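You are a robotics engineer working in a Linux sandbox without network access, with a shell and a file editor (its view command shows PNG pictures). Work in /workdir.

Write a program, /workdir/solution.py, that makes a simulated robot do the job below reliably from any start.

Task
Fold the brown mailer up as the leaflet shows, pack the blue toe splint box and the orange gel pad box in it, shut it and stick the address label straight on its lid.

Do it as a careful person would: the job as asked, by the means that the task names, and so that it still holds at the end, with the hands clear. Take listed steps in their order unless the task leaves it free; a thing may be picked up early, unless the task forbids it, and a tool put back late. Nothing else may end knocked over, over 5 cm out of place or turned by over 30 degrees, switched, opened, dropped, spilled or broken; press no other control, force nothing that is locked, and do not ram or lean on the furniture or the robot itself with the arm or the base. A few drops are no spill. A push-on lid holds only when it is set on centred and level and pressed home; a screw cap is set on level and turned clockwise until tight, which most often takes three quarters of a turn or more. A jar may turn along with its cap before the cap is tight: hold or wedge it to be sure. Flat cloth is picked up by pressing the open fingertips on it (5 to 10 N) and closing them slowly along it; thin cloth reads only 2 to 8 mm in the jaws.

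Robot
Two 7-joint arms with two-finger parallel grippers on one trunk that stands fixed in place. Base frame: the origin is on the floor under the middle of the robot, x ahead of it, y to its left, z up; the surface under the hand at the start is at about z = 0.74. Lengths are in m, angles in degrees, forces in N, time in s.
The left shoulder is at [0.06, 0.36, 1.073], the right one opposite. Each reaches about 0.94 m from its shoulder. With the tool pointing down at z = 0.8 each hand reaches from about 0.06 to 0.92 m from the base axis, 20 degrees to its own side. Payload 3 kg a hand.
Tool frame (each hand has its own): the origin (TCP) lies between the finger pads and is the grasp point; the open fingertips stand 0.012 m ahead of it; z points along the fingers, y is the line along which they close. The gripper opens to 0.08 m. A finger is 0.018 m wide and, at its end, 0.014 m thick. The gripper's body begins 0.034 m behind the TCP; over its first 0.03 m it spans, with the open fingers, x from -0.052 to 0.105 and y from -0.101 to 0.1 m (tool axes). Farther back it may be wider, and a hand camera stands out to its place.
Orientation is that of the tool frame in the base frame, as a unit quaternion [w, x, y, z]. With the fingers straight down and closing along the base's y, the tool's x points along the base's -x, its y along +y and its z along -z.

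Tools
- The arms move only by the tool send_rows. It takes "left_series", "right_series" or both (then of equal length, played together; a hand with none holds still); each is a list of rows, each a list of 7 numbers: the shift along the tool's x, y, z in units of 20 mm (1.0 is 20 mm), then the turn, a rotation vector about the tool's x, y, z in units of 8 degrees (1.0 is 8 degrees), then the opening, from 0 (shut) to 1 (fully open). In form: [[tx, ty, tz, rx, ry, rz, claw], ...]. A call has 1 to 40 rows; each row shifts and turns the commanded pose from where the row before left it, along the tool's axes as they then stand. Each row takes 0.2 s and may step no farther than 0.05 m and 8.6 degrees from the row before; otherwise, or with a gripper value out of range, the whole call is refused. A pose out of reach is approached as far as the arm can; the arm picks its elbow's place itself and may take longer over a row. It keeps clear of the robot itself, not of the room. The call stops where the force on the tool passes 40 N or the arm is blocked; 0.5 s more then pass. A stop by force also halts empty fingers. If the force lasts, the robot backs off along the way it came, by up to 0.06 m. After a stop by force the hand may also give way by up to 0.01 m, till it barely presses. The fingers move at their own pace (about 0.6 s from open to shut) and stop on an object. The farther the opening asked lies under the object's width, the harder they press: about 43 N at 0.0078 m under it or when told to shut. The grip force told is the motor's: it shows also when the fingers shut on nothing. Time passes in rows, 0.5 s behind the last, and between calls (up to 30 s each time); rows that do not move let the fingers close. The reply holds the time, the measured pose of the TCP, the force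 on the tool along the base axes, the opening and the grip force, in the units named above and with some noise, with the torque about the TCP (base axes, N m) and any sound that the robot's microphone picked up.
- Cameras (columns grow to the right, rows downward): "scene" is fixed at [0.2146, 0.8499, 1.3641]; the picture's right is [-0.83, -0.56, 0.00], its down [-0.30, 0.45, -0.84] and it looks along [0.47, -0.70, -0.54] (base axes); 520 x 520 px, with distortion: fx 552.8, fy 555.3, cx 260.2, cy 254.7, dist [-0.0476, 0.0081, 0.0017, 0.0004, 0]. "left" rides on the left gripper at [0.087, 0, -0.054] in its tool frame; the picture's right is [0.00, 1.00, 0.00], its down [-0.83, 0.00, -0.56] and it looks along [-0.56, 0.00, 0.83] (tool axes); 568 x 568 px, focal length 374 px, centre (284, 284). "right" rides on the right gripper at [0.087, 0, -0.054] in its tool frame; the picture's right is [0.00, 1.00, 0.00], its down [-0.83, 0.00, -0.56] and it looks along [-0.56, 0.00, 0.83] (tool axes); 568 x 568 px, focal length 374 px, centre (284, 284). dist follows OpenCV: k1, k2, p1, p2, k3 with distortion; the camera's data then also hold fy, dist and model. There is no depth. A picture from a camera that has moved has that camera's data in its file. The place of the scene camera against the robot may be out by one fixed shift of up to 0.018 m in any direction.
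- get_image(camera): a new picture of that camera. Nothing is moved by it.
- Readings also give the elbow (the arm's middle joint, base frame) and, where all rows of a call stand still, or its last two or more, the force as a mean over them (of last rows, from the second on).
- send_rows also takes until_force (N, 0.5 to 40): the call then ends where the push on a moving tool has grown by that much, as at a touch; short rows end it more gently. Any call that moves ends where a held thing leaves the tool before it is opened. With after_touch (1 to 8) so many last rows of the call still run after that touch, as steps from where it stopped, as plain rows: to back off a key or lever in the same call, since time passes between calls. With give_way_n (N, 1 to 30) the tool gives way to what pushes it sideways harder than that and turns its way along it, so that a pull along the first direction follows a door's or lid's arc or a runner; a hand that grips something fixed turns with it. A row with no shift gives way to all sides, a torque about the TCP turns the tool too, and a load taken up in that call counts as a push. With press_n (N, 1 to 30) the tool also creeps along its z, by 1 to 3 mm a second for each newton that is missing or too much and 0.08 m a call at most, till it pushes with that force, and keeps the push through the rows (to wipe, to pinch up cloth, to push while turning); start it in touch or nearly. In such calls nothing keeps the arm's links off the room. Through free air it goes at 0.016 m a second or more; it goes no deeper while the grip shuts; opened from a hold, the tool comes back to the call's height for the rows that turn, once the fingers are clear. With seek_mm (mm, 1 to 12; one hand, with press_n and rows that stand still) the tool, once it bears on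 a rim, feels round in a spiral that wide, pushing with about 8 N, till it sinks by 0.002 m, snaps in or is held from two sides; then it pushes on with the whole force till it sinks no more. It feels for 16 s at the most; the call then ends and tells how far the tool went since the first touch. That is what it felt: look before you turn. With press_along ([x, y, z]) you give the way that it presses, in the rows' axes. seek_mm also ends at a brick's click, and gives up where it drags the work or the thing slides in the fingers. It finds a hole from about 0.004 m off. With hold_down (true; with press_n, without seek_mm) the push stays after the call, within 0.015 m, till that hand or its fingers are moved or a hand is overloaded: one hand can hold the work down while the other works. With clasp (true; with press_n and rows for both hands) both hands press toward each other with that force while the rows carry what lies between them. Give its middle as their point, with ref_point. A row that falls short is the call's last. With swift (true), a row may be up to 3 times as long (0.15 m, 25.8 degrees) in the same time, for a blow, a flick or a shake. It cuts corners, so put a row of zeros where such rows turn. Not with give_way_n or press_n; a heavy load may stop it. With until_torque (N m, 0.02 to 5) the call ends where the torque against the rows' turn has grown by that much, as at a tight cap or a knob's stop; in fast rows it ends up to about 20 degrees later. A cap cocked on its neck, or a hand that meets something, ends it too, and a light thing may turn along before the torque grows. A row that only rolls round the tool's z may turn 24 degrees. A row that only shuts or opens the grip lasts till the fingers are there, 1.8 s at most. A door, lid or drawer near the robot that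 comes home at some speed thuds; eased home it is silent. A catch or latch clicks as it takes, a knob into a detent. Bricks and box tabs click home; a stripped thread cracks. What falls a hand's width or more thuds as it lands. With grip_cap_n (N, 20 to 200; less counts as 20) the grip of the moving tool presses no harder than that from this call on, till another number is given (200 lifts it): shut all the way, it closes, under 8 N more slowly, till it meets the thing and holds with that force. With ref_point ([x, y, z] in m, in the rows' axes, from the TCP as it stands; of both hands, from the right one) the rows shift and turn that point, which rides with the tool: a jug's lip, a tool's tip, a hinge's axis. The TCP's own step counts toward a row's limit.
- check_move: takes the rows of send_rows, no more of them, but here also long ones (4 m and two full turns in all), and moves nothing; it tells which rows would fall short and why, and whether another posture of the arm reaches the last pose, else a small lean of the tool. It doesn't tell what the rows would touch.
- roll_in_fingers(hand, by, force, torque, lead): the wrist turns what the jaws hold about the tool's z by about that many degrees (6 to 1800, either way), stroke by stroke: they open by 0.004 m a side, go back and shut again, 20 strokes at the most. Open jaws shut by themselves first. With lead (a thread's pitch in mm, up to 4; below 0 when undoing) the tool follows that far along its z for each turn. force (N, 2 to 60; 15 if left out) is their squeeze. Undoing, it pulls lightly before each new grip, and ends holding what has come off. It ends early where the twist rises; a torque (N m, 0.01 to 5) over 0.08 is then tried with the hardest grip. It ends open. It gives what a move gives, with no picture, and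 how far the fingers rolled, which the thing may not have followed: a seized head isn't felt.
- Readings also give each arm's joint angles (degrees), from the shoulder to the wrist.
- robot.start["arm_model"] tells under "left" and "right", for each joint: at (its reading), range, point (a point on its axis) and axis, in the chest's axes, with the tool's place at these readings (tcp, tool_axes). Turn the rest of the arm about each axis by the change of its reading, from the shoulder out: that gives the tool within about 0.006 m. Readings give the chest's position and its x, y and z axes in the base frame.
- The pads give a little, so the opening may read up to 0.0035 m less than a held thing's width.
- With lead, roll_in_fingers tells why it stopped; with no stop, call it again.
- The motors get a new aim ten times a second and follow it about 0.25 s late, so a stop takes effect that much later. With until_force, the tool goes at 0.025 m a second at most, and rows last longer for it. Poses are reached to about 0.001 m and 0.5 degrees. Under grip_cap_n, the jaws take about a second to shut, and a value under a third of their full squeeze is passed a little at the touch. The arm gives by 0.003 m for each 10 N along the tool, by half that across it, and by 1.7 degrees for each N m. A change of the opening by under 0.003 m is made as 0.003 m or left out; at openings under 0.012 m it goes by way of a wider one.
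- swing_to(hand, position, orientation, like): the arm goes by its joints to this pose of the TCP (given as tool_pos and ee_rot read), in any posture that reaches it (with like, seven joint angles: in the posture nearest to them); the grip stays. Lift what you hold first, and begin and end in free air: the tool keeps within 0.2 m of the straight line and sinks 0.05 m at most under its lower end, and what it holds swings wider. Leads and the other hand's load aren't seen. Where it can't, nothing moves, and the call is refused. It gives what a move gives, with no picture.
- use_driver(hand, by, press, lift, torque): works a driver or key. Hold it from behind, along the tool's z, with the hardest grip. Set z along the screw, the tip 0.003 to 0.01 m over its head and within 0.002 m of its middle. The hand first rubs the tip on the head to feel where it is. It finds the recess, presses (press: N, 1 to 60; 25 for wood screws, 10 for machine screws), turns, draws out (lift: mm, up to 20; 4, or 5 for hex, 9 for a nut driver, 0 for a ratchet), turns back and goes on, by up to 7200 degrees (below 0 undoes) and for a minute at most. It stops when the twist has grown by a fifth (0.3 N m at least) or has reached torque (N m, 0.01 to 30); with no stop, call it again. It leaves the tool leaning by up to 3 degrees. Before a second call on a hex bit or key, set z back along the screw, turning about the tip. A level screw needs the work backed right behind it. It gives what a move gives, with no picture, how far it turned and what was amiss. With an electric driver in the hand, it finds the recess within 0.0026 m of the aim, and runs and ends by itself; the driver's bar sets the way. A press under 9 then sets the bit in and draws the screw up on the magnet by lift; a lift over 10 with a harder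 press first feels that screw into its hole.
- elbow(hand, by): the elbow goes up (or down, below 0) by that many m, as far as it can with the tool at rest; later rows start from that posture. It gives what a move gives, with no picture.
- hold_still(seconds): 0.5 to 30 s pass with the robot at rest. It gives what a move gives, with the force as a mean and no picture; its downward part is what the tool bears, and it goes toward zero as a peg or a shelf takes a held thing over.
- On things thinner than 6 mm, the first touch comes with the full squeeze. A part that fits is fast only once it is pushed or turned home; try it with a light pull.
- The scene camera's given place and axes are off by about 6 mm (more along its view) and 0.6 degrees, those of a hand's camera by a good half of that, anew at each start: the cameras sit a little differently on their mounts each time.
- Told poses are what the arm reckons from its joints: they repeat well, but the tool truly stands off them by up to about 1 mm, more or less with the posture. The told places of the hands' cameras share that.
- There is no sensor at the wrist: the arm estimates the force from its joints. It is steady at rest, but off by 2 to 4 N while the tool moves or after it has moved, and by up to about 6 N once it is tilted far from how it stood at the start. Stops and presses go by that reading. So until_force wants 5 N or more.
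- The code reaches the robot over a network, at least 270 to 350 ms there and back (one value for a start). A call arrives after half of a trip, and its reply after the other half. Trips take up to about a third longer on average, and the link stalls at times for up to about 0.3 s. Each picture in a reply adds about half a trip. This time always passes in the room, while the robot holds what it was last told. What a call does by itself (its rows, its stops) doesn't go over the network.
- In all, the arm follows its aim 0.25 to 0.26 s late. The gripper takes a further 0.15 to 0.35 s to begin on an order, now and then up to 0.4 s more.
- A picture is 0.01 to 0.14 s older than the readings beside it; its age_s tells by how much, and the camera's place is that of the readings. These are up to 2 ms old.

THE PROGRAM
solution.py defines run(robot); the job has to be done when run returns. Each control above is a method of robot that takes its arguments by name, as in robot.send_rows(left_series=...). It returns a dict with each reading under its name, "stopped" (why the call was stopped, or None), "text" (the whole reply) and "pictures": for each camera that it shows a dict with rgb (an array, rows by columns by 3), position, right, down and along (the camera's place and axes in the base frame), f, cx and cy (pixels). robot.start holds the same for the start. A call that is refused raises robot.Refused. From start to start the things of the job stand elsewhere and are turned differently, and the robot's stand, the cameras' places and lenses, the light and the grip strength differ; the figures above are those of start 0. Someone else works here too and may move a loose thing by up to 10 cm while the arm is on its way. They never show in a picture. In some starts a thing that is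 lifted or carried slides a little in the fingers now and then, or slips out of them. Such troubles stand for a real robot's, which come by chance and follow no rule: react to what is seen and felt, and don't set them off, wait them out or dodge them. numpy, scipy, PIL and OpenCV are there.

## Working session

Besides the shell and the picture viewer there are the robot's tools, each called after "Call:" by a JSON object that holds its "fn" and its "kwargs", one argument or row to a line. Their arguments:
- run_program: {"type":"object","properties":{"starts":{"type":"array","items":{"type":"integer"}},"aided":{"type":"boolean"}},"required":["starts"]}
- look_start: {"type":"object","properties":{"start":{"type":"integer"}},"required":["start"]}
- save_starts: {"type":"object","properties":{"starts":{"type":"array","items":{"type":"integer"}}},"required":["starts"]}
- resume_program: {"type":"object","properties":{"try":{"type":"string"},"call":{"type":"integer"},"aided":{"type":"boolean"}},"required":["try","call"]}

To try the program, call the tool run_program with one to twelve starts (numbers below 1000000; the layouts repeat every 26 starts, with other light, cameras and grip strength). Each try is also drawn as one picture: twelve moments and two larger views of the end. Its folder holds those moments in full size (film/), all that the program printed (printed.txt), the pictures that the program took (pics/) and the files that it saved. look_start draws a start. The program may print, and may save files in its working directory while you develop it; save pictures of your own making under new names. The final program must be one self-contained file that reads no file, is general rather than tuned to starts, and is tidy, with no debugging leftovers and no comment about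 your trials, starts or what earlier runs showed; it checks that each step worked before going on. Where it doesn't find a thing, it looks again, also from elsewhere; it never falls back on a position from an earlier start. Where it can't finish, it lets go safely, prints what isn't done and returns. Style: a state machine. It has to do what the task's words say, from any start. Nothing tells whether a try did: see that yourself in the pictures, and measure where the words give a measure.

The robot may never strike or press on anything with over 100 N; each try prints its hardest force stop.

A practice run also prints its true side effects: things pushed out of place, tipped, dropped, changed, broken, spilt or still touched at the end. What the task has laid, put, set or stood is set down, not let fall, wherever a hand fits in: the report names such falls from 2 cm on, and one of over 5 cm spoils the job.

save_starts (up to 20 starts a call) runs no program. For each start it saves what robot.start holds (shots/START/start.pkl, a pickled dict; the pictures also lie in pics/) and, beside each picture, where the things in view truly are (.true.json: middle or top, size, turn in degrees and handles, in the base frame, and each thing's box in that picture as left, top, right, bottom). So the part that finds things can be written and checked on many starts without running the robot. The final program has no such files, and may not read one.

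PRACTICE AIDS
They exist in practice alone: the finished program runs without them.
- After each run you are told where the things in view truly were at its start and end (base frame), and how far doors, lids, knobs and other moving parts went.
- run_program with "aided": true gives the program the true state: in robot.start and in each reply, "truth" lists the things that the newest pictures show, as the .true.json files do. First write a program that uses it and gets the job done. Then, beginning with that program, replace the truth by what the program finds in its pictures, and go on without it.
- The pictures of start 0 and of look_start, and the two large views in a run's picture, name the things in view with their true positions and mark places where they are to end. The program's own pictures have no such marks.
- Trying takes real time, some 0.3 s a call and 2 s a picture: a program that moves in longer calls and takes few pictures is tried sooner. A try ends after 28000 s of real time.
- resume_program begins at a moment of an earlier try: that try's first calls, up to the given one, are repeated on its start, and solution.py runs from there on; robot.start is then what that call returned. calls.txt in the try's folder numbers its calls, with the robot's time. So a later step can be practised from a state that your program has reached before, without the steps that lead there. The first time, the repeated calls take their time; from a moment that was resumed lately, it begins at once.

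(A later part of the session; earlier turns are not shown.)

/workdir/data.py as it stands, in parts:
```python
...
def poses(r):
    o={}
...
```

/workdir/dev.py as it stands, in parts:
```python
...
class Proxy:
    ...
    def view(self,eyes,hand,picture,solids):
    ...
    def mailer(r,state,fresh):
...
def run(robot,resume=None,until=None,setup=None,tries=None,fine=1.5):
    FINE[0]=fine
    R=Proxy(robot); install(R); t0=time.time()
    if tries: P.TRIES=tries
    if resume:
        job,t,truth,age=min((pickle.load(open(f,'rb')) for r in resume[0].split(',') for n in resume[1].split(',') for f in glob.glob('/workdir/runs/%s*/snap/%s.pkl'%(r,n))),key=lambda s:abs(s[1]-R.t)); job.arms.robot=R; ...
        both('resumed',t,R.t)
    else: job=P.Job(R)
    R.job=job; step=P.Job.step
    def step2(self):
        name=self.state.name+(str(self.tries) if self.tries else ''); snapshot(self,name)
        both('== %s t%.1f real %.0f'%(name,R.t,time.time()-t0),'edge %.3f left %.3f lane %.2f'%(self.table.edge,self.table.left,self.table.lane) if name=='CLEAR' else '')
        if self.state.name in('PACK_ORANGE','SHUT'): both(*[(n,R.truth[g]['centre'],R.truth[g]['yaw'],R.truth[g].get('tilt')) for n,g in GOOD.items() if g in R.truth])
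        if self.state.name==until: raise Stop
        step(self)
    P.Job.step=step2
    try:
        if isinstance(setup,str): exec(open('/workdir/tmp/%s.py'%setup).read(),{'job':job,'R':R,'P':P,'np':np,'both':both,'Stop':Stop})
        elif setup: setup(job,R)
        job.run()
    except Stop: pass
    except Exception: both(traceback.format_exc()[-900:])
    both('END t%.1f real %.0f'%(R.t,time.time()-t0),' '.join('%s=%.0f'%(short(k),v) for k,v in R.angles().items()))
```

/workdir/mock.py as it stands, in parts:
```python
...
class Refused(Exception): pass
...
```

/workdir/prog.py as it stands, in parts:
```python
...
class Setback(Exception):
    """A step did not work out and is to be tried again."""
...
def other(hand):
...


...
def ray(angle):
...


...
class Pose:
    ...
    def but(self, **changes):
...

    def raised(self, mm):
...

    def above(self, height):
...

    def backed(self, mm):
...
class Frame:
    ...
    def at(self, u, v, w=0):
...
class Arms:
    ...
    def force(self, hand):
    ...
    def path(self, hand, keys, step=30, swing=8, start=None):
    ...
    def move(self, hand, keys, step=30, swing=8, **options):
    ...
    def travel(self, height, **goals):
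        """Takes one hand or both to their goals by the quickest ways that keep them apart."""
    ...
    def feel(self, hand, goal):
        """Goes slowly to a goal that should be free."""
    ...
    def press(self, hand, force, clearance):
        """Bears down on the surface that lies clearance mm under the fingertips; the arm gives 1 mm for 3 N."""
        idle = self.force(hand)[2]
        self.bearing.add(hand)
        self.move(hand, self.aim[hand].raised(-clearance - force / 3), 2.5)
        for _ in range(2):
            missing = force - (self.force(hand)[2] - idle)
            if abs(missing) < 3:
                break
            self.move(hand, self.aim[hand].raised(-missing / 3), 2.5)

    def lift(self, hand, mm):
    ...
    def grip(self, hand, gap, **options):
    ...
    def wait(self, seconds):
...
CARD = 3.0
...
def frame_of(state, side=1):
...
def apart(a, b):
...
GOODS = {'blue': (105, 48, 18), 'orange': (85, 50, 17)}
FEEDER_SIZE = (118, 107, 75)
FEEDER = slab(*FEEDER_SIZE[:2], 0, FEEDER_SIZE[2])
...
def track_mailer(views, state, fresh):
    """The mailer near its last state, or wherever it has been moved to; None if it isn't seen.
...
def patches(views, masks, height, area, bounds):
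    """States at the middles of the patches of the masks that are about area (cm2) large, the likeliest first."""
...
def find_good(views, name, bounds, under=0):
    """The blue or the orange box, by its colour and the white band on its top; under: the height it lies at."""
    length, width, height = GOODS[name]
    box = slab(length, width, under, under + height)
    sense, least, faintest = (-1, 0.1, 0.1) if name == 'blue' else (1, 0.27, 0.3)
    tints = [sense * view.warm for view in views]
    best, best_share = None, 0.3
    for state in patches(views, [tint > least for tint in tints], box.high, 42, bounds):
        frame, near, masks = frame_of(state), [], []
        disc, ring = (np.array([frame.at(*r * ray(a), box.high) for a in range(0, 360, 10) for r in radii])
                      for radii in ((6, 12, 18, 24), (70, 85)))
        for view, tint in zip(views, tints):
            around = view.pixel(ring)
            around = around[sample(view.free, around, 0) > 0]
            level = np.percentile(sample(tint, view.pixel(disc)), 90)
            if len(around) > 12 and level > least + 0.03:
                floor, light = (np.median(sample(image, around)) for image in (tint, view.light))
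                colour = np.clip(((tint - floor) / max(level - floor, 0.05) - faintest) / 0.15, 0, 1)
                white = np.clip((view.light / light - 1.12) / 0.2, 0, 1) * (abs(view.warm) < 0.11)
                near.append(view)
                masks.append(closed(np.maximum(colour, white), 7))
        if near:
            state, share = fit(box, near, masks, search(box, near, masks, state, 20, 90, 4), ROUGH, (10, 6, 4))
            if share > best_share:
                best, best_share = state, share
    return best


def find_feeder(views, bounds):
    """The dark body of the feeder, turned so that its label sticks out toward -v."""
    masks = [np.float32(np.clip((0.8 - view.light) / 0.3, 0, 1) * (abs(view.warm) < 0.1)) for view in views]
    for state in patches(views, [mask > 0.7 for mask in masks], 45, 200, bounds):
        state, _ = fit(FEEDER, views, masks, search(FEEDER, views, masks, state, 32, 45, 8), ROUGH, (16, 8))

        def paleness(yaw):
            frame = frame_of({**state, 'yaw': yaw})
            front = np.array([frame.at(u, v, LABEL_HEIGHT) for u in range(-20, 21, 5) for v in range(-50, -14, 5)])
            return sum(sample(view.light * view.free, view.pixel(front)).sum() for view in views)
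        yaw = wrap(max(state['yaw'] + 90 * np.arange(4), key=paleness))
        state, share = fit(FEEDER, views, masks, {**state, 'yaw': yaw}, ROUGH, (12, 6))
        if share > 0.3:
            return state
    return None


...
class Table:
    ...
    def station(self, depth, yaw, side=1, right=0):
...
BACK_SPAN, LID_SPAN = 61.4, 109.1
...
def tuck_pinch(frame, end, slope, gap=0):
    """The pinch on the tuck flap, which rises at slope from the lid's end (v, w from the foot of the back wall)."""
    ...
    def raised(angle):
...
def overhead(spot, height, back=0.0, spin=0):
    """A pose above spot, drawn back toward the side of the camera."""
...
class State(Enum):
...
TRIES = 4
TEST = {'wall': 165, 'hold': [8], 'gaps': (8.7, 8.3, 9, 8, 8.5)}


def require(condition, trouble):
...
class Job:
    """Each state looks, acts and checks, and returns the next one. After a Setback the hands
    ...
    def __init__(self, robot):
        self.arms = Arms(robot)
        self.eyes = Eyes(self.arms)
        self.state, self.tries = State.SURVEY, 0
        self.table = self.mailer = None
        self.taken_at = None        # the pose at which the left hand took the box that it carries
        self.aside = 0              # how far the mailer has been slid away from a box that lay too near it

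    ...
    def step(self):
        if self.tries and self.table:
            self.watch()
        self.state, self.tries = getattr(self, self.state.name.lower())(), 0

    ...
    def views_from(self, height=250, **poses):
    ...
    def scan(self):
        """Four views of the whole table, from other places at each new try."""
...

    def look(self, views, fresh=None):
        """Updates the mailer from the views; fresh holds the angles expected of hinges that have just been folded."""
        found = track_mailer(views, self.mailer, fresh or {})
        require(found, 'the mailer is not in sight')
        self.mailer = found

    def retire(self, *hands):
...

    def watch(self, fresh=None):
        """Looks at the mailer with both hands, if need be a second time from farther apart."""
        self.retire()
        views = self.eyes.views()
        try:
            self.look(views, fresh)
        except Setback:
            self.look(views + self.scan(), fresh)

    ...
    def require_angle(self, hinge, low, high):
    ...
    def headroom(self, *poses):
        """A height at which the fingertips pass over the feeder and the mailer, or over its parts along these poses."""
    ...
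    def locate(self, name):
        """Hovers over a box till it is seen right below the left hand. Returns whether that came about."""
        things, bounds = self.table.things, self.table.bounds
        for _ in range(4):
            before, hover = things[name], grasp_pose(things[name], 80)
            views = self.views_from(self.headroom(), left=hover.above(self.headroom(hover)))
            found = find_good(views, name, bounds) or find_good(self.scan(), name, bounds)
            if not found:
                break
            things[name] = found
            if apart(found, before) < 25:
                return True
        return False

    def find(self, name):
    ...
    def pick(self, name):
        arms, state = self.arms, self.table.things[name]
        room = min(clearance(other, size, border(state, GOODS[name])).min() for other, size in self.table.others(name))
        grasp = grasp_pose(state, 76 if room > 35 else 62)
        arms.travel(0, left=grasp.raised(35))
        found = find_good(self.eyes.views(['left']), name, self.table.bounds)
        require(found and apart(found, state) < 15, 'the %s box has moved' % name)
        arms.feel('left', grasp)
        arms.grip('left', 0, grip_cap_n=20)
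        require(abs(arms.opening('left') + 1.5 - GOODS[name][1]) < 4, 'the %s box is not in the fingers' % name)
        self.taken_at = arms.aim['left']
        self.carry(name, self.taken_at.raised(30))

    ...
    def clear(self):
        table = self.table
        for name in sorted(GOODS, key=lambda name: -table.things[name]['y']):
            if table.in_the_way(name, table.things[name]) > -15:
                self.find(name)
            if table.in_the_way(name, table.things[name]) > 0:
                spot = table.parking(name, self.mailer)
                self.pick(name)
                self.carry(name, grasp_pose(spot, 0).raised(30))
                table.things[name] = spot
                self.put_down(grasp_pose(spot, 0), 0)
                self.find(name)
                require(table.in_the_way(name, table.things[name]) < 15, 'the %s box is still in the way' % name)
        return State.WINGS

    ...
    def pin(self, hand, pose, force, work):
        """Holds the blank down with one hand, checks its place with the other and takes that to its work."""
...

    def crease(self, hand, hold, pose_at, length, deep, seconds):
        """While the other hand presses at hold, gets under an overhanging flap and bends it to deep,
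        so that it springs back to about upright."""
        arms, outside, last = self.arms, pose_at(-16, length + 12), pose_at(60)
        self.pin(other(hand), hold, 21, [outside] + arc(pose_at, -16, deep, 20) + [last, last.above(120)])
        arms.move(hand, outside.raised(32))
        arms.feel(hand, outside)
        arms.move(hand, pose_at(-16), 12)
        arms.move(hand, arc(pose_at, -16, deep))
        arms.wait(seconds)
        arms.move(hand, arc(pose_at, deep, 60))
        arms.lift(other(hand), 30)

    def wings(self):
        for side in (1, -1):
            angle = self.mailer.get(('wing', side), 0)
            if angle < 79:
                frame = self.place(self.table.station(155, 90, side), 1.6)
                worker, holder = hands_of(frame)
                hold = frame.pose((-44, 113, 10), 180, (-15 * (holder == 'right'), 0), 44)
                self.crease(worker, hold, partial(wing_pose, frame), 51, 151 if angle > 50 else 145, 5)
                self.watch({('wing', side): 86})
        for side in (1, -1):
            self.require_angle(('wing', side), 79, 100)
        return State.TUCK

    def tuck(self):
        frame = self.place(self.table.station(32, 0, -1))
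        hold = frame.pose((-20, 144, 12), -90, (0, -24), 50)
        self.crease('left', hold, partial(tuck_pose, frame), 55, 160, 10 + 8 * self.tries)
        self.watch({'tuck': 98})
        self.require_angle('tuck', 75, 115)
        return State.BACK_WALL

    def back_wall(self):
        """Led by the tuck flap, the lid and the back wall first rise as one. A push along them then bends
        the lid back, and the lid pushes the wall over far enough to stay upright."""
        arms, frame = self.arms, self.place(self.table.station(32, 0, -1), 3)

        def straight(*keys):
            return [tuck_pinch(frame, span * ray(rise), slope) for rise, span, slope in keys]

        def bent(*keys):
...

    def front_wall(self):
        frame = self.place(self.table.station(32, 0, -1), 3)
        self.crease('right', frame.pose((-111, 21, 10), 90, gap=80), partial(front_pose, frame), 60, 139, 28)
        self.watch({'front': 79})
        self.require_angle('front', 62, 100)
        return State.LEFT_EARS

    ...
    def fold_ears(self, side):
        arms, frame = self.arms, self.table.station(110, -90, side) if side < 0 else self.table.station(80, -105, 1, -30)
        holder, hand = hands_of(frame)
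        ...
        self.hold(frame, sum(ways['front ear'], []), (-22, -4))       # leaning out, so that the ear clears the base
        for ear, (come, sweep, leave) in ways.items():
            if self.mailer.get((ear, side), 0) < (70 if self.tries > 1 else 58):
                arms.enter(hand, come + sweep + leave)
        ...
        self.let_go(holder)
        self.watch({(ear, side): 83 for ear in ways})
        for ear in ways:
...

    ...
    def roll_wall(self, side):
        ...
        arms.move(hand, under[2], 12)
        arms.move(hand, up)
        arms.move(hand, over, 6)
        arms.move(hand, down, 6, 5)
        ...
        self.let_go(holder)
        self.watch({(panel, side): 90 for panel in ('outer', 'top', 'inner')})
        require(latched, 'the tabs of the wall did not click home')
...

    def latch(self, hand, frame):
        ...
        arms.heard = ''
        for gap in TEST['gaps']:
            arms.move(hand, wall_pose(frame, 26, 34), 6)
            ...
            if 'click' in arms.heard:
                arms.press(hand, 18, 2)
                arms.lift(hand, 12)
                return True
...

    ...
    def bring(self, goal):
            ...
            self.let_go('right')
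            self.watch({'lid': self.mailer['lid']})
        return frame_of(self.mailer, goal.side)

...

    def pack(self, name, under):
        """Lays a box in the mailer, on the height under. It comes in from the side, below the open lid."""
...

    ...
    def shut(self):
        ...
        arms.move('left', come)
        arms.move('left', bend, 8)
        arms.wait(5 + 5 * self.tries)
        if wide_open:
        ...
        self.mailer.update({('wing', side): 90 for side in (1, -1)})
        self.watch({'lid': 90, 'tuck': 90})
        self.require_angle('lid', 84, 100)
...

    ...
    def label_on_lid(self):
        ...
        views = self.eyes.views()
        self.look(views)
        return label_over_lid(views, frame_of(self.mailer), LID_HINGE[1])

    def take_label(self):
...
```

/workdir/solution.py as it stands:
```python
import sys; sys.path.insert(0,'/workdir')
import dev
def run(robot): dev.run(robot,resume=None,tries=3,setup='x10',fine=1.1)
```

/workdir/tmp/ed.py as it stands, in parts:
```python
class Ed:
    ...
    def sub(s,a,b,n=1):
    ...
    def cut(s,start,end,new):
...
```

```bash
cd /workdir; cp prog.py tmp/prog_085.py; cat tmp/ed.py; cat > tmp/e1.py <<'E'
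import sys; sys.path.insert(0,'/workdir/tmp')
from ed import Ed
with Ed('src/1_motion.py') as e:
    e.sub("""        for _ in range(2):
            missing = force""","""        for _ in range(4):
            missing = force""")
with Ed('src/2_vision.py') as e:
    e.sub("""FEEDER_SIZE = (118""","""TINTS = {'blue': (-1, 0.1, 0.1), 'orange': (1, 0.27, 0.3)}      # sign and least of the warmth, faintest share of it
FEEDER_SIZE = (118""")
    e.sub("""(-1, 0.1, 0.1) if name == 'blue' else (1, 0.27, 0.3)""","TINTS[name]")
    e.sub("""def find_feeder(views, bounds):""",'''def middle_of(views, name, bounds):
    """The place and height at which two views agree about the middle of a box, however it stands."""
    sense, least, _ = TINTS[name]
    sights = [(height, *pair) for height in range(8, 70, 4) for pair in itertools.product(
        *(patches([view], [sense * view.warm > least + 0.05], height, 42, bounds) for view in views))]
    height, place, _ = min(sights, key=lambda sight: apart(*sight[1:]), default=(0, None, None))
    return place, height


def find_feeder(views, bounds):''')
with Ed('src/4_job.py') as e:
    e.sub("TEST = {'wall': 165, 'hold': [8], 'gaps': (8.7, 8.3, 9, 8, 8.5)}\n","")
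    e.sub("""        self.taken_at = None        # the pose""","""        self.folding = {}           # the angles expected of the hinges that have been worked on since the last look
        self.taken_at = None        # the pose""")
    e.sub('''    def look(self, views, fresh=None):
        """Updates the mailer from the views; fresh holds the angles expected of hinges that have just been folded."""
        found = track_mailer(views, self.mailer, fresh or {})
        require(found, 'the mailer is not in sight')
        self.mailer = found
''','''    def look(self, views):
        found = track_mailer(views, self.mailer, self.folding)
        require(found, 'the mailer is not in sight')
        self.mailer, self.folding = found, {}
''')
    e.sub("def watch(self, fresh=None):","def watch(self):")
    e.sub("""            self.look(views, fresh)
        except Setback:
            self.look(views + self.scan(), fresh)""","""            self.look(views)
        except Setback:
            self.look(views + self.scan())""")
    e.sub("""        arms.travel(0, left=grasp.raised(35))
""","""        arms.travel(0, left=grasp.above(120))
        arms.feel('left', grasp.raised(35))
""")
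    e.sub('''    def crease(self, hand, hold, pose_at, length, deep, seconds):
        """While the other hand presses at hold, gets under an overhanging flap and bends it to deep,
        so that it springs back to about upright."""''','''    def crease(self, hand, hold, pose_at, length, deep, seconds, rest):
        """While the other hand presses at hold, gets under an overhanging flap and bends it to deep,
        so that it springs back to the angle in rest."""''')
    e.sub("""        arms.move(hand, pose_at(-16), 12)
""","""        arms.move(hand, pose_at(-16), 12)
        self.folding = rest
""")
    e.sub("""        arms.lift(other(hand), 30)

""","""        arms.lift(other(hand), 30)
        self.watch()

""")
    e.sub("""151 if angle > 50 else 145, 5)
                self.watch({('wing', side): 86})
""","""151 if angle > 50 else 145, 5,
                            {('wing', side): 86})
""")
    e.sub("""10 + 8 * self.tries)
        self.watch({'tuck': 98})
""","""10 + 8 * self.tries, {'tuck': 98})
""")
    e.sub("""        self.crease('right', frame.pose((-111, 21, 10), 90, gap=80), partial(front_pose, frame), 60, 139, 28)
        self.watch({'front': 79})
""","""        hold = frame.pose((-111, 21, 10), 90, gap=80)
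        self.crease('right', hold, partial(front_pose, frame), 60, 139, 28, {'front': 79})
""")
    e.cut("    def back_wall(self):","    def front_wall(self):",'''    def buckle(self, poses):
        """Pushes along the lid, pose by pose, till it gives way."""
        peak = 0
        for pose in poses:
            self.arms.move('left', pose, 12)
            push = np.linalg.norm(self.arms.force('left'))
            if push < peak - 8:
                return
            peak = max(peak, push)
        raise Setback('the lid does not bend back')

    def back_wall(self):
        """Led by the tuck flap, the lid and the back wall first rise as one. A push along them then bends
        the lid back, and the lid pushes the wall over far enough to stay upright. The right hand holds
        the base down, first near the crease and then out of the wall's way."""
        arms, frame = self.arms, self.place(self.table.station(32, 0, -1), 3)

        def straight(*keys):
            return [tuck_pinch(frame, span * ray(rise), slope) for rise, span, slope in keys]

        def bent(*keys):
            return [tuck_pinch(frame, BACK_SPAN * ray(wall) + LID_SPAN * ray(lid), slope) for wall, lid, slope in keys]
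        wall = self.mailer.get('back', 0)
        lid = wall + self.mailer.get('lid', 0)
        pinch = bent((wall, lid, min(lid + self.mailer['tuck'], 90)))[0].but(gap=42)
        rise = straight(*[key for key in ((7, 171, 90), (15, 171, 92), (25, 171, 95), (35, 171, 98), (48, 171, 95),
                                          (60, 171, 98), (72, 171, 92), (80, 171, 86)) if key[0] > wall])
        sink = straight((72, 171, 80), (60, 171, 70), (48, 171, 60), (35, 171, 52), (22, 171, 46))
        over = bent((90, 25, 70), (105, 33, 70), (120, 40, 68), (135, 44, 65), (150, 46, 65), (165, 48, 65))
        near, far = (frame.pose((-25, v, 12), -90, (0, -25), 80) for v in (2, -26))
        self.pin('right', near, 22, [pinch.backed(50), pinch] + rise + sink + over)
        arms.move('left', pinch.backed(50))
        arms.move('left', pinch, 12)
        self.pinch('left', 'the tuck flap', CARD)
        self.folding = {'back': 85, 'lid': -62, 'tuck': 49}
        if wall - lid < 25:
            arms.move('left', rise + rise[-1:] * 10 + sink, 12)
        arms.move('right', [near.raised(-2), far.raised(-2)], 8)
        arms.press('right', 22, 4)
        if wall - lid < 25:
            self.buckle(straight(*[(22, span, 46) for span in range(163, 126, -4)]))
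            arms.move('left', bent((66, 3, 55), (78, 14, 66)), 6)
        arms.move('left', over, 6)
        arms.wait(15 + 5 * self.tries)
        arms.move('left', bent((150, 46, 65), (135, 42, 65), (115, 36, 68), (100, 31, 72), (88, 27, 78)), 6)
        arms.grip('left', 36)
        arms.move('left', arms.aim['left'].backed(50))
        arms.lift('right', 20)
        self.mailer.update({('back ear', side): -42 for side in (1, -1)})
        self.watch()
        self.require_angle('back', 68, 100)
        return State.FRONT_WALL

''')
    e.sub("""        for ear, (come, sweep, leave) in ways.items():
""","""        self.folding = {(ear, side): 83 for ear in ways}
        for ear, (come, sweep, leave) in ways.items():
""")
    e.sub("self.watch({(ear, side): 83 for ear in ways})","self.watch()")
    e.sub("""        arms.move(hand, up)
""","""        self.folding = {(panel, side): 90 for panel in ('outer', 'top', 'inner')}
        arms.move(hand, up)
""")
    e.sub("self.watch({(panel, side): 90 for panel in ('outer', 'top', 'inner')})","self.watch()")
    e.sub("TEST['gaps']","(8.7, 8.3, 9, 8, 8.5)")
    e.sub("""                arms.press(hand, 18, 2)
""","""                arms.press(hand, 26, 2)
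                arms.wait(3)
""")
    e.sub("""            self.watch({'lid': self.mailer['lid']})
""","""            self.folding = {'lid': self.mailer['lid']}
            self.watch()
""")
    e.sub("""        arms.move('left', bend, 8)
""","""        self.folding = {'lid': 90, 'tuck': 90}
        arms.move('left', bend, 8)
""")
    e.sub("self.watch({'lid': 90, 'tuck': 90})","self.watch()")
    e.sub('''    def pack(self, name, under):''','''    def lay_flat(self, name, frame):
        """Tips the box over if it has come to stand or lean beside the mailer."""
        arms, (x, y, _) = self.arms, frame.at(-240, 0)
        for heading in (75, 0, 40):
            views = [view for spin in (0, -90) for view in
                     self.views_from(self.headroom(), left=overhead(np.array([x, y]), 180, 0.14, spin))]
            place, height = middle_of(views, name, (x - 0.1, x + 0.15, y - 0.12, y + 0.15))
            if height < 22:
                return
            start, end = (frame_of({**place, 'yaw': heading}).pose((u, 0, 1.2 * height), 180, gap=10) for u in (-62, 30))
            arms.travel(self.headroom(), left=start.above(125))
            arms.feel('left', start)
            arms.move('left', end, 5, until_force=12)
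            self.table.things[name].update(x=place['x'], y=place['y'])

    def pack(self, name, under):''')
    e.sub("""                return
            self.find(name)
        self.pick(name)""","""                return
        if self.aside or self.tries:
            self.lay_flat(name, frame)
            self.find(name)
        self.pick(name)""")
E
python3 tmp/e1.py && cat src/*.py > prog.py && grep -n "watch(\|fresh" prog.py | head -40; cat mk.sh; cat rs.py
```

```text
class Ed:
    def __init__(s,p): s.p='/workdir/'+p; s.s=open(s.p).read()
    def sub(s,a,b,n=1):
        assert s.s.count(a)>=1,a
        assert n==0 or s.s.count(a)==n,(s.s.count(a),a)
        s.s=s.s.replace(a,b); return s
    def cut(s,start,end,new):
        i=s.s.index(start); j=s.s.index(end,i+1); s.s=s.s[:i]+new+s.s[j:]; return s
    def __enter__(s): return s
    def __exit__(s,t,*a):
        if t is None: open(s.p,'w').write(s.s)
696:def track_mailer(views, state, fresh):
698:    fresh holds the angles expected of the hinges that have been folded since."""
699:    before, state = {key: state.get(key, 0) for key in fresh}, {**state, **fresh}
701:    spread = {**dict.fromkeys(state, 4), **ROUGH, **dict.fromkeys(fresh, 20)}
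1123:            self.watch()
1170:    def watch(self):
1354:        self.watch()
1425:        self.watch()
1482:        self.watch()
1512:        self.watch()
1563:            self.watch()
1662:        self.watch()
#!/bin/bash
cd /workdir; cat src/*.py > prog.py; export OMP_NUM_THREADS=1; for k in "$@"; do python3 mock.py 1 $k > tmp/m_$k.txt 2>&1 & done; wait; for k in "$@"; do cat tmp/m_$k.txt; done | grep -v 'is packed' | cut -c1-${W:-170}
import sys,glob,re,os
os.system('cat /workdir/src/*.py > /workdir/prog.py')
extra=sys.argv[3] if len(sys.argv)>3 else 'tries=2'
if sys.argv[1]=='-': res=None; extra=sys.argv[2] if len(sys.argv)>2 else 'tries=2'
else:
    res=(sys.argv[1],sys.argv[2])
    for d in sorted(d for r in sys.argv[1].split(',') for d in glob.glob('/workdir/runs/%s*'%r)):
      for n in sys.argv[2].split(','):
        m=re.search(r'== %s t([\d.]+)'%n,open(d+'/log.txt').read())
        if not m: continue
        t=float(m.group(1)); c=min((l.split() for l in open(d+'/calls.txt')),key=lambda l:abs(float(l[1])-t)); print(os.path.basename(d),n,'call',c,t)
open('/workdir/solution.py','w').write("import sys; sys.path.insert(0,'/workdir')\nimport dev\ndef run(robot): dev.run(robot,resume=%r,%s)\n"%(res,extra))
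```

```bash
cd /workdir; sed -i "s/        both('resumed',t,R.t)/        both('resumed',t,R.t); job.__dict__.setdefault('folding',{})/" dev.py; timeout 570 ./mk.sh 9 4 7 | grep -E "BACK|PACK|Could|Not|Trace|Error" | head -30
```

```text
Could not raise the back wall: the lid does not bend back.
     BACK_WALL AA 41 l.body/l6 L15,-12,9,154,9,36,17 R20,45,28,122,16,1,-68 273
     PACK_BLUE left lid 6 fing+ 787
     PACK_ORANGE left lid 6 fing+ 821
Could not raise the back wall: the lid does not bend back.
     BACK_WALL AA 41 l.body/l6 L14,-4,7,146,7,37,16 R19,47,26,114,15,7,-70 298
     PACK_BLUE left lid 6 fing+ 811
     PACK_ORANGE left lid 6 fing+ 843
Could not raise the back wall: the lid does not bend back.
     BACK_WALL AA 30 l.body/w L14,-13,9,155,9,36,15 R27,44,24,119,33,3,-81 287
     PACK_BLUE left lid 6 fing+ 801
     PACK_ORANGE left lid 6 fing+ 833
```

```bash
cd /workdir; cat > tmp/e1.py <<'E'
import sys; sys.path.insert(0,'/workdir/tmp')
from ed import Ed
with Ed('src/4_job.py') as e:
    e.sub("(60, 171, 98), (72, 171, 92), (80, 171, 86))","(60, 171, 98), (68, 171, 90), (74, 171, 82))")
    e.sub("straight((72, 171, 80), (60, 171, 70)","straight((68, 171, 76), (60, 171, 70)")
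    e.sub("for v in (2, -26))","for v in (-4, -26))")
E
python3 tmp/e1.py; grep -n "force" mock.py | head; grep -n "^P\.\|^def \|^class " mock.py | head -30
```

```text
17:            tip=(s.p[h]+0.012*s.R[h][:,2])[2]; r[h+'_force']=[0,0,max(0,(0.743-tip)*3000) if h in s.job.arms.bearing and st not in('LABEL','DAB') else 12*(tip<0.805 and st in('LABEL','DAB'))]
6:class Refused(Exception): pass
7:class Robot:
75:def go(k,check=True,lane=None):
```

```bash
cd /workdir; python3 - <<'E'
s=open('mock.py').read()
s=s.replace("class Refused(Exception): pass","class Refused(Exception): pass\nP.Job.buckle=lambda self,poses:self.arms.move('left',poses[:4],12)",1)
open('mock.py','w').write(s)
E
head -6 mock.py; timeout 570 ./mk.sh 9 4 7 10 | grep -E "BACK|PACK|Could|Not|Trace|Error" | head -30
```

```text
"""runs prog.Job offline on a perfect robot, with the expected states in place of vision, and checks clearances"""
import sys, numpy as np, pickle, time, prog as P, geom as G
sys.path.insert(0,'/workdir/tmp')
from k4 import detail
from data import load,true_pose
class Refused(Exception): pass
     PACK_BLUE left lid 6 fing+ 731
     PACK_ORANGE left lid 6 fing+ 765
     PACK_BLUE left lid 6 fing+ 756
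     PACK_ORANGE left lid 6 fing+ 787
     PACK_BLUE left lid 6 fing+ 746
     PACK_ORANGE left lid 6 fing+ 777
     PACK_BLUE left lid 6 fing+ 749
     PACK_ORANGE left lid 6 fing+ 779
```

```bash
cd /workdir; python3 rs.py 085_start33 BACK_WALL "tries=2,until='FRONT_WALL',fine=1.5"; python3 rs.py 085_start33 BACK_WALL2 "tries=4,until='FRONT_WALL',fine=1.5";  python3 rs.py 085_start33 BACK_WALL "tries=2,until='FRONT_WALL',fine=1.5"
```

```text
085_start33 BACK_WALL call ['128', '266.6', 's', 'swing_to'] 266.6
085_start33 BACK_WALL2 call ['182', '356.4', 's', 'send_rows'] 356.4
085_start33 BACK_WALL call ['128', '266.6', 's', 'swing_to'] 266.6
```

Call:
{"fn": "resume_program", "kwargs": {
  "try": "085_start33",
  "call": 128,
  "aided": true
}}

```text
start 33: the program ran to its end; ended at 341 s after 28 calls; force stops 0; side effects: none; picture: runs/086_start33/film.png
truly, at the start (base frame, m): brown mailer middle [0.639, 0.002, 0.741], turned -8.0 degrees; blue toe splint box middle [0.618, 0.372, 0.749], turned 10.0 degrees; brown mailer inside top [0.639, 0.006, 0.743], turned -8.0 degrees; orange gel pad box middle [0.492, 0.326, 0.748], turned 107.0 degrees; address label middle [0.516, -0.269, 0.815], turned -118.0 degrees; label feeder middle [0.554, -0.289, 0.777], turned -118.0 degrees; brown mailer front wall middle [0.627, -0.084, 0.741], turned to 0.0 degrees (shut 90.0, open 0.0); brown mailer right front ear middle [0.74, -0.099, 0.741], turned to -0.0 degrees (shut 90.0, open 0.0); brown mailer left front ear middle [0.513, -0.066, 0.741], turned to -0.0 degrees (shut 90.0, open 0.0); brown mailer tuck flap middle [0.675, 0.254, 0.741], turned to -0.0 degrees (shut 90.0, open 0.0); brown mailer left lid wing middle [0.56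, 0.188, 0.741], turned to 0.0 degrees (shut 90.0, open 0.0); brown mailer right outer wall middle [0.762, -0.015, 0.741], turned to -0.0 degrees (shut 90.0, open 0.0); brown mailer right wall top middle [0.795, -0.02, 0.741], turned to 0.0 degrees (shut 90.0, open 0.0); brown mailer left outer wall middle [0.516, 0.02, 0.741], turned to -0.0 degrees (shut 90.0, open 0.0); brown mailer lid middle [0.663, 0.173, 0.741], turned to -0.0 degrees (shut 90.0, open 0.0); brown mailer right inner wall middle [0.828, -0.025, 0.741], turned to 0.0 degrees (shut 90.0, open 0.0)
truly, at the end (base frame, m): brown mailer middle [0.435, 0.117, 0.741], turned -2.0 degrees; blue toe splint box middle [0.675, 0.445, 0.749], turned 10.0 degrees; brown mailer inside top [0.435, 0.121, 0.743], turned -2.0 degrees; orange gel pad box middle [0.495, 0.506, 0.748], turned -180.0 degrees; address label middle [0.516, -0.269, 0.815], turned -118.0 degrees; brown mailer tuck flap middle [0.44, 0.279, 0.88], turned to 50.1 degrees (shut 90.0, open 0.0); brown mailer right lid wing middle [0.521, 0.213, 0.848], turned to 86.7 degrees (shut 90.0, open 0.0); brown mailer lid middle [0.438, 0.225, 0.828], turned to -59.2 degrees (shut 90.0, open 0.0); brown mailer left lid wing middle [0.355, 0.218, 0.848], turned to 87.2 degrees (shut 90.0, open 0.0); brown mailer front wall middle [0.432, 0.03, 0.742], turned to 0.3 degrees (shut 90.0, open 0.0); brown mailer right front ear middle [0.547, 0.027, 0.742], turned to 0.0 degrees (shut 90.0, open 0.0); brown mailer right back ear middle [0.546, 0.187, 0.77], turned to -40.4 degrees (shut 90.0, open 0.0); brown mailer back wall middle [0.436, 0.175, 0.772], turned to 86.9 degrees (shut 90.0, open 0.0); brown mailer right outer wall middle [0.559, 0.113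, 0.742], turned to 0.0 degrees (shut 90.0, open 0.0); brown mailer left front ear middle [0.317, 0.035, 0.742], turned to 0.0 degrees (shut 90.0, open 0.0); brown mailer right wall top middle [0.592, 0.112, 0.742], turned to 0.2 degrees (shut 90.0, open 0.0)
truly, parts that move: brown mailer front wall turns from 90 (shut) to 0 (open) degrees: 0 at the start, 0 to 0.3 on the way, 0.3 at the end; brown mailer right front ear turns from 90 (shut) to 0 (open) degrees: -0 at the start, -0 to -0 on the way, 0 at the end; brown mailer left front ear turns from 90 (shut) to 0 (open) degrees: -0 at the start, -0 to -0 on the way, 0 at the end; brown mailer tuck flap turns from 90 (shut) to 0 (open) degrees: -0 at the start, -0 to 162.2 on the way, 50.1 at the end; brown mailer left lid wing turns from 90 (shut) to 0 (open) degrees: 0 at the start, 0 to 149.8 on the way, 87.2 at the end; brown mailer right outer wall turns from 90 (shut) to 0 (open) degrees: -0 at the start, -0 to -0 on the way, 0 at the end; brown mailer right wall top turns from 90 (shut) to 0 (open) degrees: 0 at the start, 0 to 0.2 on the way, 0.2 at the end; brown mailer left outer wall turns from 90 (shut) to 0 (open) degrees: -0 at the start, -0.3 to -0 on the way, -0.3 at the end
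```

```bash
cd /workdir; sed 's/J[-0-9,]* //g' runs/086_start33/trace.txt | cut -c1-150 | tail -28
```

```text
 270.9  R6 (24 -2 12) F(-1 1 1) g79.9 J26,42,25,120,32,2,-77
 272.9  R6 (24 -3 7) F(-6 -3 21) g79.9
##   273 track l1 q0.98 0.1s (432 117 -2.3) e(-1.7 1.1 -0.3)
 277.0  L0 (-1 227 120) F(-1 -1 -0) g79.9 M(434 117 -2 t0)
 278.2  L2 (1 227 71) F(0 -0 -1) g41.9 R2 (24 -2 7) F(-5 -2 21) g79.9
 280.0  L5 (1 227 20) F(0 -2 1) g41.9 R5 (24 -2 7) F(-6 -2 22) g79.9
 281.8  L3 (1 227 21) F(-0 -2 1) g2.6 R3 (24 -2 7) F(-5 -2 20) g79.9 tuck=90
 290.6  L40 (0 173 151) F(-1 -2 -4) g2.6 R40 (25 -2 7) F(-4 0 20) g79.9 back=49 lid=3 tuck=11 M(434 118 -2 t0)
 293.1  L9 (1 229 80) F(-1 -3 -0) g2.6 R9 (25 -2 7) F(-3 1 19) g79.9 back=23 lid=-1 tuck=24
 294.9  R5 (24 -24 10) F(0 2 0) g79.9 M(434 119 -2 t0)
 296.7  R5 (25 -24 6) F(-4 -3 19) g79.9
 297.7  L1 (1 229 79) F(-2 12 6) g3.0 R1 (25 -25 6) F(-3 -4 19) g79.9 tuck=26 M(434 118 -2 t0)
 298.7  L1 (1 227 79) F(-1 20 8) g3.0 R1 (26 -27 6) F(-3 -8 19) g79.9 lid=-3 M(435 116 -2 t0)
 299.7  L1 (2 225 78) F(-2 23 8) g3.0 R1 (27 -28 6) F(-2 -12 19) g79.9 tuck=29 M(435 114 -2 t0)
 300.7  L1 (2 219 76) F(-1 13 5) g3.0 R1 (27 -29 7) F(-1 -11 19) g79.9 back=42 lid=-32 tuck=38 M(436 113 -2 t0)
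 303.1  L8 (2 187 108) F(1 8 4) g3.0 R8 (27 -29 7) F(-1 -11 19) g79.9 back=69 lid=-52 tuck=50
 308.7  L24 (2 85 123) F(-2 15 16) g3.0 R24 (27 -28 6) F(-0 -9 19) g79.9 back=153 lid=-109 tuck=23 Rbear=-46 Lbear=-46 M(435 114 -2 t0)
 324.5 wait L0 (2 82 120) F(1 5 8) g2.6 R0 (27 -27 6) F(-0 -6 18) g79.9 back=159 lid=-113 tuck=20 Rbear=-71 Lbear=-71 M(435 115 -2 t0)
 328.9  L18 (1 161 132) F(2 -1 1) g2.6 R18 (27 -26 7) F(-1 -3 18) g79.9 back=87 lid=-59 tuck=50 Rbear=-40 M(435 116 -2 t0)
 330.7  L1 (0 160 132) F(-1 -2 -0) g35.6 R1 (27 -25 7) F(-1 -3 17) g79.9 M(435 117 -2 t0)
 331.9  L2 (1 171 179) F(-1 -1 1) g35.6 R2 (27 -25 7) F(-0 -3 17) g79.9
 333.1  R2 (24 -25 19) F(0 2 -1) g79.9
 334.9  L5 (0 171 179) F(-0 -1 0) g79.9 R5 (24 -25 120) F(-1 2 -0) g79.9 Lbear=-40
 338.0  L0 (37 272 270) F(-1 -1 -0) g79.9 J-4,-18,-0,146,0,52,-94
 340.1  R0 (54 -169 270) F(-2 3 0) g79.9 J32,-2,4,128,0,54,-54
##   340 track l2,r3 q0.97 0.4s (434 117 -1.9) e(-1.1 0.5 0.1) tuck 46/50 back 87/87 lid -60/-59
## == FRONT_WALL t340.1 real 155 
## END t340.1 real 155 front=0 back=87 lid=-59 tuck=50 Rfear=0 Rbear=-40 Rwing=87 Router=0 Rtop=0 Rinner=0 Lfear=0 Lbear=-40 Lwing=87 Louter=-0 Ltop=0
```

```bash
cd /workdir; echo "job.folding={'back': 85, 'lid': -62, 'tuck': 49}" > tmp/x11.py; python3 rs.py 085_start33 BACK_WALL2 "tries=4,until='FRONT_WALL',fine=1.5,setup='x11'"
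```

```text
085_start33 BACK_WALL2 call ['182', '356.4', 's', 'send_rows'] 356.4
```

Call:
{"fn": "resume_program", "kwargs": {
  "try": "085_start33",
  "call": 182,
  "aided": true
}}

```text
start 33: the program ran to its end; ended at 451 s after 37 calls; force stops 2, the hardest at 40 N; side effects: none; picture: runs/087_start33/film.png
truly, at the start (base frame, m): brown mailer middle [0.639, 0.002, 0.741], turned -8.0 degrees; blue toe splint box middle [0.618, 0.372, 0.749], turned 10.0 degrees; brown mailer inside top [0.639, 0.006, 0.743], turned -8.0 degrees; orange gel pad box middle [0.492, 0.326, 0.748], turned 107.0 degrees; address label middle [0.516, -0.269, 0.815], turned -118.0 degrees; label feeder middle [0.554, -0.289, 0.777], turned -118.0 degrees; brown mailer front wall middle [0.627, -0.084, 0.741], turned to 0.0 degrees (shut 90.0, open 0.0); brown mailer right front ear middle [0.74, -0.099, 0.741], turned to -0.0 degrees (shut 90.0, open 0.0); brown mailer left front ear middle [0.513, -0.066, 0.741], turned to -0.0 degrees (shut 90.0, open 0.0); brown mailer tuck flap middle [0.675, 0.254, 0.741], turned to -0.0 degrees (shut 90.0, open 0.0); brown mailer left lid wing middle [0.56, 0.188, 0.741], turned to 0.0 degrees (shut 90.0, open 0.0); brown mailer right outer wall middle [0.762, -0.015, 0.741], turned to -0.0 degrees (shut 90.0, open 0.0); brown mailer right wall top middle [0.795, -0.02, 0.741], turned to 0.0 degrees (shut 90.0, open 0.0); brown mailer left outer wall middle [0.516, 0.02, 0.741], turned to -0.0 degrees (shut 90.0, open 0.0); brown mailer lid middle [0.663, 0.173, 0.741], turned to -0.0 degrees (shut 90.0, open 0.0); brown mailer right inner wall middle [0.828, -0.025, 0.741], turned to 0.0 degrees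 (shut 90.0, open 0.0)
truly, at the end (base frame, m): brown mailer middle [0.441, 0.1, 0.741], turned -2.0 degrees; blue toe splint box middle [0.675, 0.445, 0.749], turned 10.0 degrees; brown mailer inside top [0.441, 0.104, 0.743], turned -2.0 degrees; orange gel pad box middle [0.495, 0.506, 0.748], turned -180.0 degrees; address label middle [0.516, -0.269, 0.815], turned -118.0 degrees; brown mailer tuck flap middle [0.445, 0.264, 0.878], turned to 49.1 degrees (shut 90.0, open 0.0); brown mailer right lid wing middle [0.527, 0.196, 0.847], turned to 86.7 degrees (shut 90.0, open 0.0); brown mailer lid middle [0.444, 0.208, 0.827], turned to -60.5 degrees (shut 90.0, open 0.0); brown mailer left lid wing middle [0.36, 0.201, 0.847], turned to 87.2 degrees (shut 90.0, open 0.0); brown mailer front wall middle [0.438, 0.013, 0.742], turned to 1.3 degrees (shut 90.0, open 0.0); brown mailer right front ear middle [0.553, 0.011, 0.742], turned to 0.1 degrees (shut 90.0, open 0.0); brown mailer right back ear middle [0.551, 0.171, 0.77], turned to -41.4 degrees (shut 90.0, open 0.0); brown mailer back wall middle [0.442, 0.158, 0.772], turned to 87.1 degrees (shut 90.0, open 0.0); brown mailer left front ear middle [0.323, 0.017, 0.742], turned to -0.0 degrees (shut 90.0, open 0.0); brown mailer right outer wall middle [0.565, 0.096, 0.742], turned to 0.0 degrees (shut 90.0, open 0.0); label feeder middle [0.554, -0.289, 0.777], turned -118.0 degrees
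truly, parts that move: brown mailer front wall turns from 90 (shut) to 0 (open) degrees: 0 at the start, 0 to 5.4 on the way, 1.3 at the end; brown mailer right front ear turns from 90 (shut) to 0 (open) degrees: -0 at the start, -0 to 0.1 on the way, 0.1 at the end; brown mailer left front ear turns from 90 (shut) to 0 (open) degrees: -0 at the start, -0 to -0 on the way, -0 at the end; brown mailer tuck flap turns from 90 (shut) to 0 (open) degrees: -0 at the start, -0 to 97 on the way, 49.1 at the end; brown mailer left lid wing turns from 90 (shut) to 0 (open) degrees: 0 at the start, 0 to 87.2 on the way, 87.2 at the end; brown mailer right outer wall turns from 90 (shut) to 0 (open) degrees: -0 at the start, -0 to 1 on the way, 0 at the end; brown mailer right wall top turns from 90 (shut) to 0 (open) degrees: 0 at the start, 0 to 0.2 on the way, 0.1 at the end; brown mailer left outer wall turns from 90 (shut) to 0 (open) degrees: -0 at the start, -0.9 to -0 on the way, -0.9 at the end
```

```bash
cd /workdir; sed 's/J[-0-9,]* //g' runs/087_start33/trace.txt | cut -c1-150 | tail -36; python3 rs.py 085_start35 PACK_BLUE1 "tries=4,until='PACK_ORANGE',fine=1.5"
```

```text
 360.9  L0 (39 271 270) F(-0 -1 -0) g79.5 J-2,-18,-1,146,-0,52,-92
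 363.1  R0 (52 -169 270) F(-2 1 -1) g79.9 J20,-2,15,129,1,53,-56
##   363 track l1,r2 q0.98 0.3s (438 101 -2.0) e(-0.8 -0.0 0.0) tuck 35/36 back 30/31 lid 1/1
 365.5  L0 (32 271 270) F(-1 -0 0) g79.5
 366.9  R0 (47 -168 271) F(-1 0 1) g79.9 J34,-3,1,130,0,53,-56
 369.1  R0 (25 -4 146) F(-1 3 1) g79.9 J26,20,22,127,30,17,-70
 371.3  R7 (24 -3 13) F(0 2 2) g79.9 J24,41,26,122,31,3,-77
 373.4  R6 (25 -4 7) F(-4 -1 18) g79.9
 374.3  R1 (25 -4 6) F(-5 -1 22) g79.9
##   374 track l3 q0.95 0.2s (437 102 -2.3) e(-1.8 0.7 -0.3)
 377.7  L0 (-0 229 187) F(-2 0 0) g79.5 J-4,-12,1,155,34,45,-30
 378.9  L2 (0 230 153) F(-0 -1 1) g41.6 R2 (25 -3 7) F(-5 -1 23) g79.9
 380.7  L5 (-0 210 107) F(1 -1 0) g41.6 R5 (25 -3 7) F(-4 -0 21) g79.9
 382.5  L3 (-0 210 107) F(-2 -1 0) g2.6 R3 (25 -3 7) F(-4 -1 21) g79.9
 391.3  L40 (1 215 106) F(-1 4 4) g2.6 R40 (26 -3 6) F(-3 1 21) g79.9 tuck=19 M(440 102 -2 t0)
 392.7  L3 (0 229 79) F(-0 1 1) g2.6 R3 (26 -3 6) F(-2 1 21) g79.9 back=23 lid=-2 tuck=25
 394.5  R5 (24 -25 11) F(-0 2 -0) g79.9 M(439 101 -2 t1)
 396.3  R5 (24 -25 7) F(-5 0 18) g79.9 M(439 101 -2 t0)
 397.3  R1 (24 -25 7) F(-6 -0 22) g79.9
 398.3  L1 (0 228 78) F(-3 13 5) g2.6 R1 (25 -26 6) F(-5 -3 23) g79.9 tuck=27 M(440 100 -2 t0)
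 399.3  L1 (1 226 78) F(-2 17 5) g2.6 R1 (26 -28 7) F(-4 -7 22) g79.9 lid=-3 M(440 99 -2 t0)
 400.3  L1 (1 225 76) F(-4 22 10) g3.0 R1 (27 -29 7) F(-2 -11 23) g79.9 lid=-5 tuck=30 M(441 97 -2 t0)
 401.2  L1 (1 216 73) F(1 8 4) g3.0 R1 (27 -29 6) F(-3 -11 22) g79.9 back=47 lid=-41 tuck=41
 403.6  L8 (1 186 106) F(-1 7 3) g3.0 R8 (27 -29 6) F(-2 -10 22) g79.9 back=71 lid=-55 tuck=52
 409.2  L24 (1 86 122) F(-2 16 16) g3.0 R24 (27 -29 6) F(-3 -9 22) g79.9 back=153 lid=-110 tuck=24 Rbear=-47 Lbear=-47
 435.0 wait L0 (1 82 118) F(1 7 7) g2.6 R0 (26 -28 7) F(-3 -8 22) g79.9 back=159 lid=-114 tuck=21 Rbear=-73 Lbear=-73 M(441 98 -2 t0)
 439.4  L18 (0 160 130) F(1 -0 1) g2.6 R18 (27 -27 7) F(-2 -5 21) g79.9 back=87 lid=-61 tuck=51 Rbear=-41 M(441 99 -1 t0)
 440.8  L1 (-0 160 130) F(-1 -2 1) g35.6 R1 (27 -27 7) F(-2 -4 22) g79.9 tuck=49
 442.0  L2 (-0 171 178) F(-1 -0 0) g35.6 R2 (27 -27 7) F(-2 -4 22) g79.9 M(441 99 -2 t0)
 443.2  R2 (24 -26 17) F(1 -0 -0) g79.9 M(441 100 -2 t0)
 445.0  L5 (0 171 185) F(-0 -1 0) g79.9 R5 (24 -25 121) F(-1 1 0) g79.9 Lbear=-41
 448.0  L0 (32 271 270) F(-1 -1 -0) g79.9 J0,-18,-2,146,-1,52,-91
 449.9  R0 (48 -168 271) F(-1 3 -1) g79.9 J30,-3,5,130,0,53,-55
##   450 track l4,r5 q0.99 0.3s (440 100 -1.7) e(-0.9 -0.1 0.3) tuck 47/49 back 87/87 lid -61/-60
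## == FRONT_WALL t449.9 real 166 
## END t449.9 real 166 front=1 back=87 lid=-60 tuck=49 Rfear=0 Rbear=-41 Rwing=87 Router=0 Rtop=0 Rinner=-0 Lfear=-0 Lbear=-41 Lwing=87 Louter=-1 Ltop
085_start35 PACK_BLUE1 call ['372', '873.0', 's', 'send_rows'] 873.0
```

Call:
{"fn": "resume_program", "kwargs": {
  "try": "085_start35",
  "call": 372,
  "aided": true
}}

```text
start 35: the program ran to its end; ended at 1083 s after 100 calls; force stops 0; side effects: none; picture: runs/088_start35/film.png
truly, at the start (base frame, m): brown mailer middle [0.536, 0.162, 0.741], turned -81.0 degrees; blue toe splint box middle [0.604, 0.457, 0.749], turned 46.0 degrees; brown mailer inside top [0.54, 0.163, 0.743], turned -81.0 degrees; orange gel pad box middle [0.804, 0.395, 0.748], turned 15.0 degrees; address label middle [0.719, -0.194, 0.815], turned -58.0 degrees; brown mailer right inner wall middle [0.565, -0.027, 0.741], turned to 0.0 degrees (shut 90.0, open 0.0); brown mailer right front ear middle [0.469, 0.036, 0.741], turned to -0.0 degrees (shut 90.0, open 0.0); brown mailer right wall top middle [0.56, 0.006, 0.741], turned to 0.0 degrees (shut 90.0, open 0.0); brown mailer right outer wall middle [0.555, 0.04, 0.741], turned to -0.0 degrees (shut 90.0, open 0.0); brown mailer left inner wall middle [0.507, 0.351, 0.741], turned to 0.0 degrees (shut 90.0, open 0.0); brown mailer left wall top middle [0.512, 0.318, 0.741], turned to 0.0 degrees (shut 90.0, open 0.0); brown mailer right back ear middle [0.638, 0.062, 0.741], turned to 0.0 degrees (shut 90.0, open 0.0); brown mailer left outer wall middle [0.517, 0.285, 0.741], turned to -0.0 degrees (shut 90.0, open 0.0); brown mailer front wall middle [0.45, 0.149, 0.741], turned to 0.0 degrees (shut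 90.0, open 0.0); brown mailer left front ear middle [0.434, 0.263, 0.741], turned to -0.0 degrees (shut 90.0, open 0.0); brown mailer left back ear middle [0.603, 0.289, 0.741], turned to 0.0 degrees (shut 90.0, open 0.0)
truly, at the end (base frame, m): brown mailer middle [0.492, 0.0, 0.741], turned -90.0 degrees; blue toe splint box middle [0.497, 0.223, 0.792], turned -104.0 degrees; brown mailer inside top [0.496, 0.0, 0.743], turned -90.0 degrees; orange gel pad box middle [0.804, 0.395, 0.748], turned 15.0 degrees; address label middle [0.719, -0.194, 0.815], turned -58.0 degrees; brown mailer right wall top middle [0.492, -0.091, 0.803], turned to 80.0 degrees (shut 90.0, open 0.0); brown mailer right lid wing middle [0.593, -0.083, 0.844], turned to 86.6 degrees (shut 90.0, open 0.0); brown mailer lid middle [0.6, 0.0, 0.823], turned to -67.4 degrees (shut 90.0, open 0.0); brown mailer left lid wing middle [0.592, 0.083, 0.844], turned to 86.6 degrees (shut 90.0, open 0.0); brown mailer left wall top middle [0.492, 0.09, 0.803], turned to 87.9 degrees (shut 90.0, open 0.0); brown mailer front wall middle [0.436, -0.001, 0.772], turned to 90.1 degrees (shut 90.0, open 0.0); brown mailer right inner wall middle [0.492, -0.087, 0.774], turned to 99.2 degrees (shut 90.0, open 0.0); brown mailer back wall middle [0.549, 0.0, 0.772], turned to 89.3 degrees (shut 90.0, open 0.0); brown mailer tuck flap middle [0.66, 0.0, 0.869], turned to 49.0 degrees (shut 90.0, open 0.0); brown mailer right outer wall middle [0.492, -0.094, 0.772], turned to 89.6 degrees (shut 90.0, open 0.0); brown mailer left outer wall middle [0.492, 0.093, 0.772], turned to 89.5 degrees (shut 90.0, open 0.0)
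truly, parts that move: brown mailer right inner wall turns from 90 (shut) to 0 (open) degrees: 0 at the start, 0 to 110.5 on the way, 99.2 at the end; brown mailer right front ear turns from 90 (shut) to 0 (open) degrees: -0 at the start, -0 to 150 on the way, 89.5 at the end; brown mailer right wall top turns from 90 (shut) to 0 (open) degrees: 0 at the start, 0 to 86.3 on the way, 80 at the end; brown mailer right outer wall turns from 90 (shut) to 0 (open) degrees: -0 at the start, -0 to 90.4 on the way, 89.6 at the end; brown mailer left inner wall turns from 90 (shut) to 0 (open) degrees: 0 at the start, 0 to 111.2 on the way, 91.5 at the end; brown mailer left wall top turns from 90 (shut) to 0 (open) degrees: 0 at the start, 0 to 98.3 on the way, 87.9 at the end; brown mailer right back ear turns from 90 (shut) to 0 (open) degrees: 0 at the start, -77.6 to 143.1 on the way, 89.5 at the end; brown mailer left outer wall turns from 90 (shut) to 0 (open) degrees: -0 at the start, -0.5 to 90.4 on the way, 89.5 at the end
Could not pack the toe splint box: the left hand met something.
Could not pack the toe splint box: the left hand met something.
Could not pack the toe splint box: a pose was out of reach.
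Not done: pack the toe splint box; pack the gel pad box; shut the lid; lay the label on the lid; press the label down.
```

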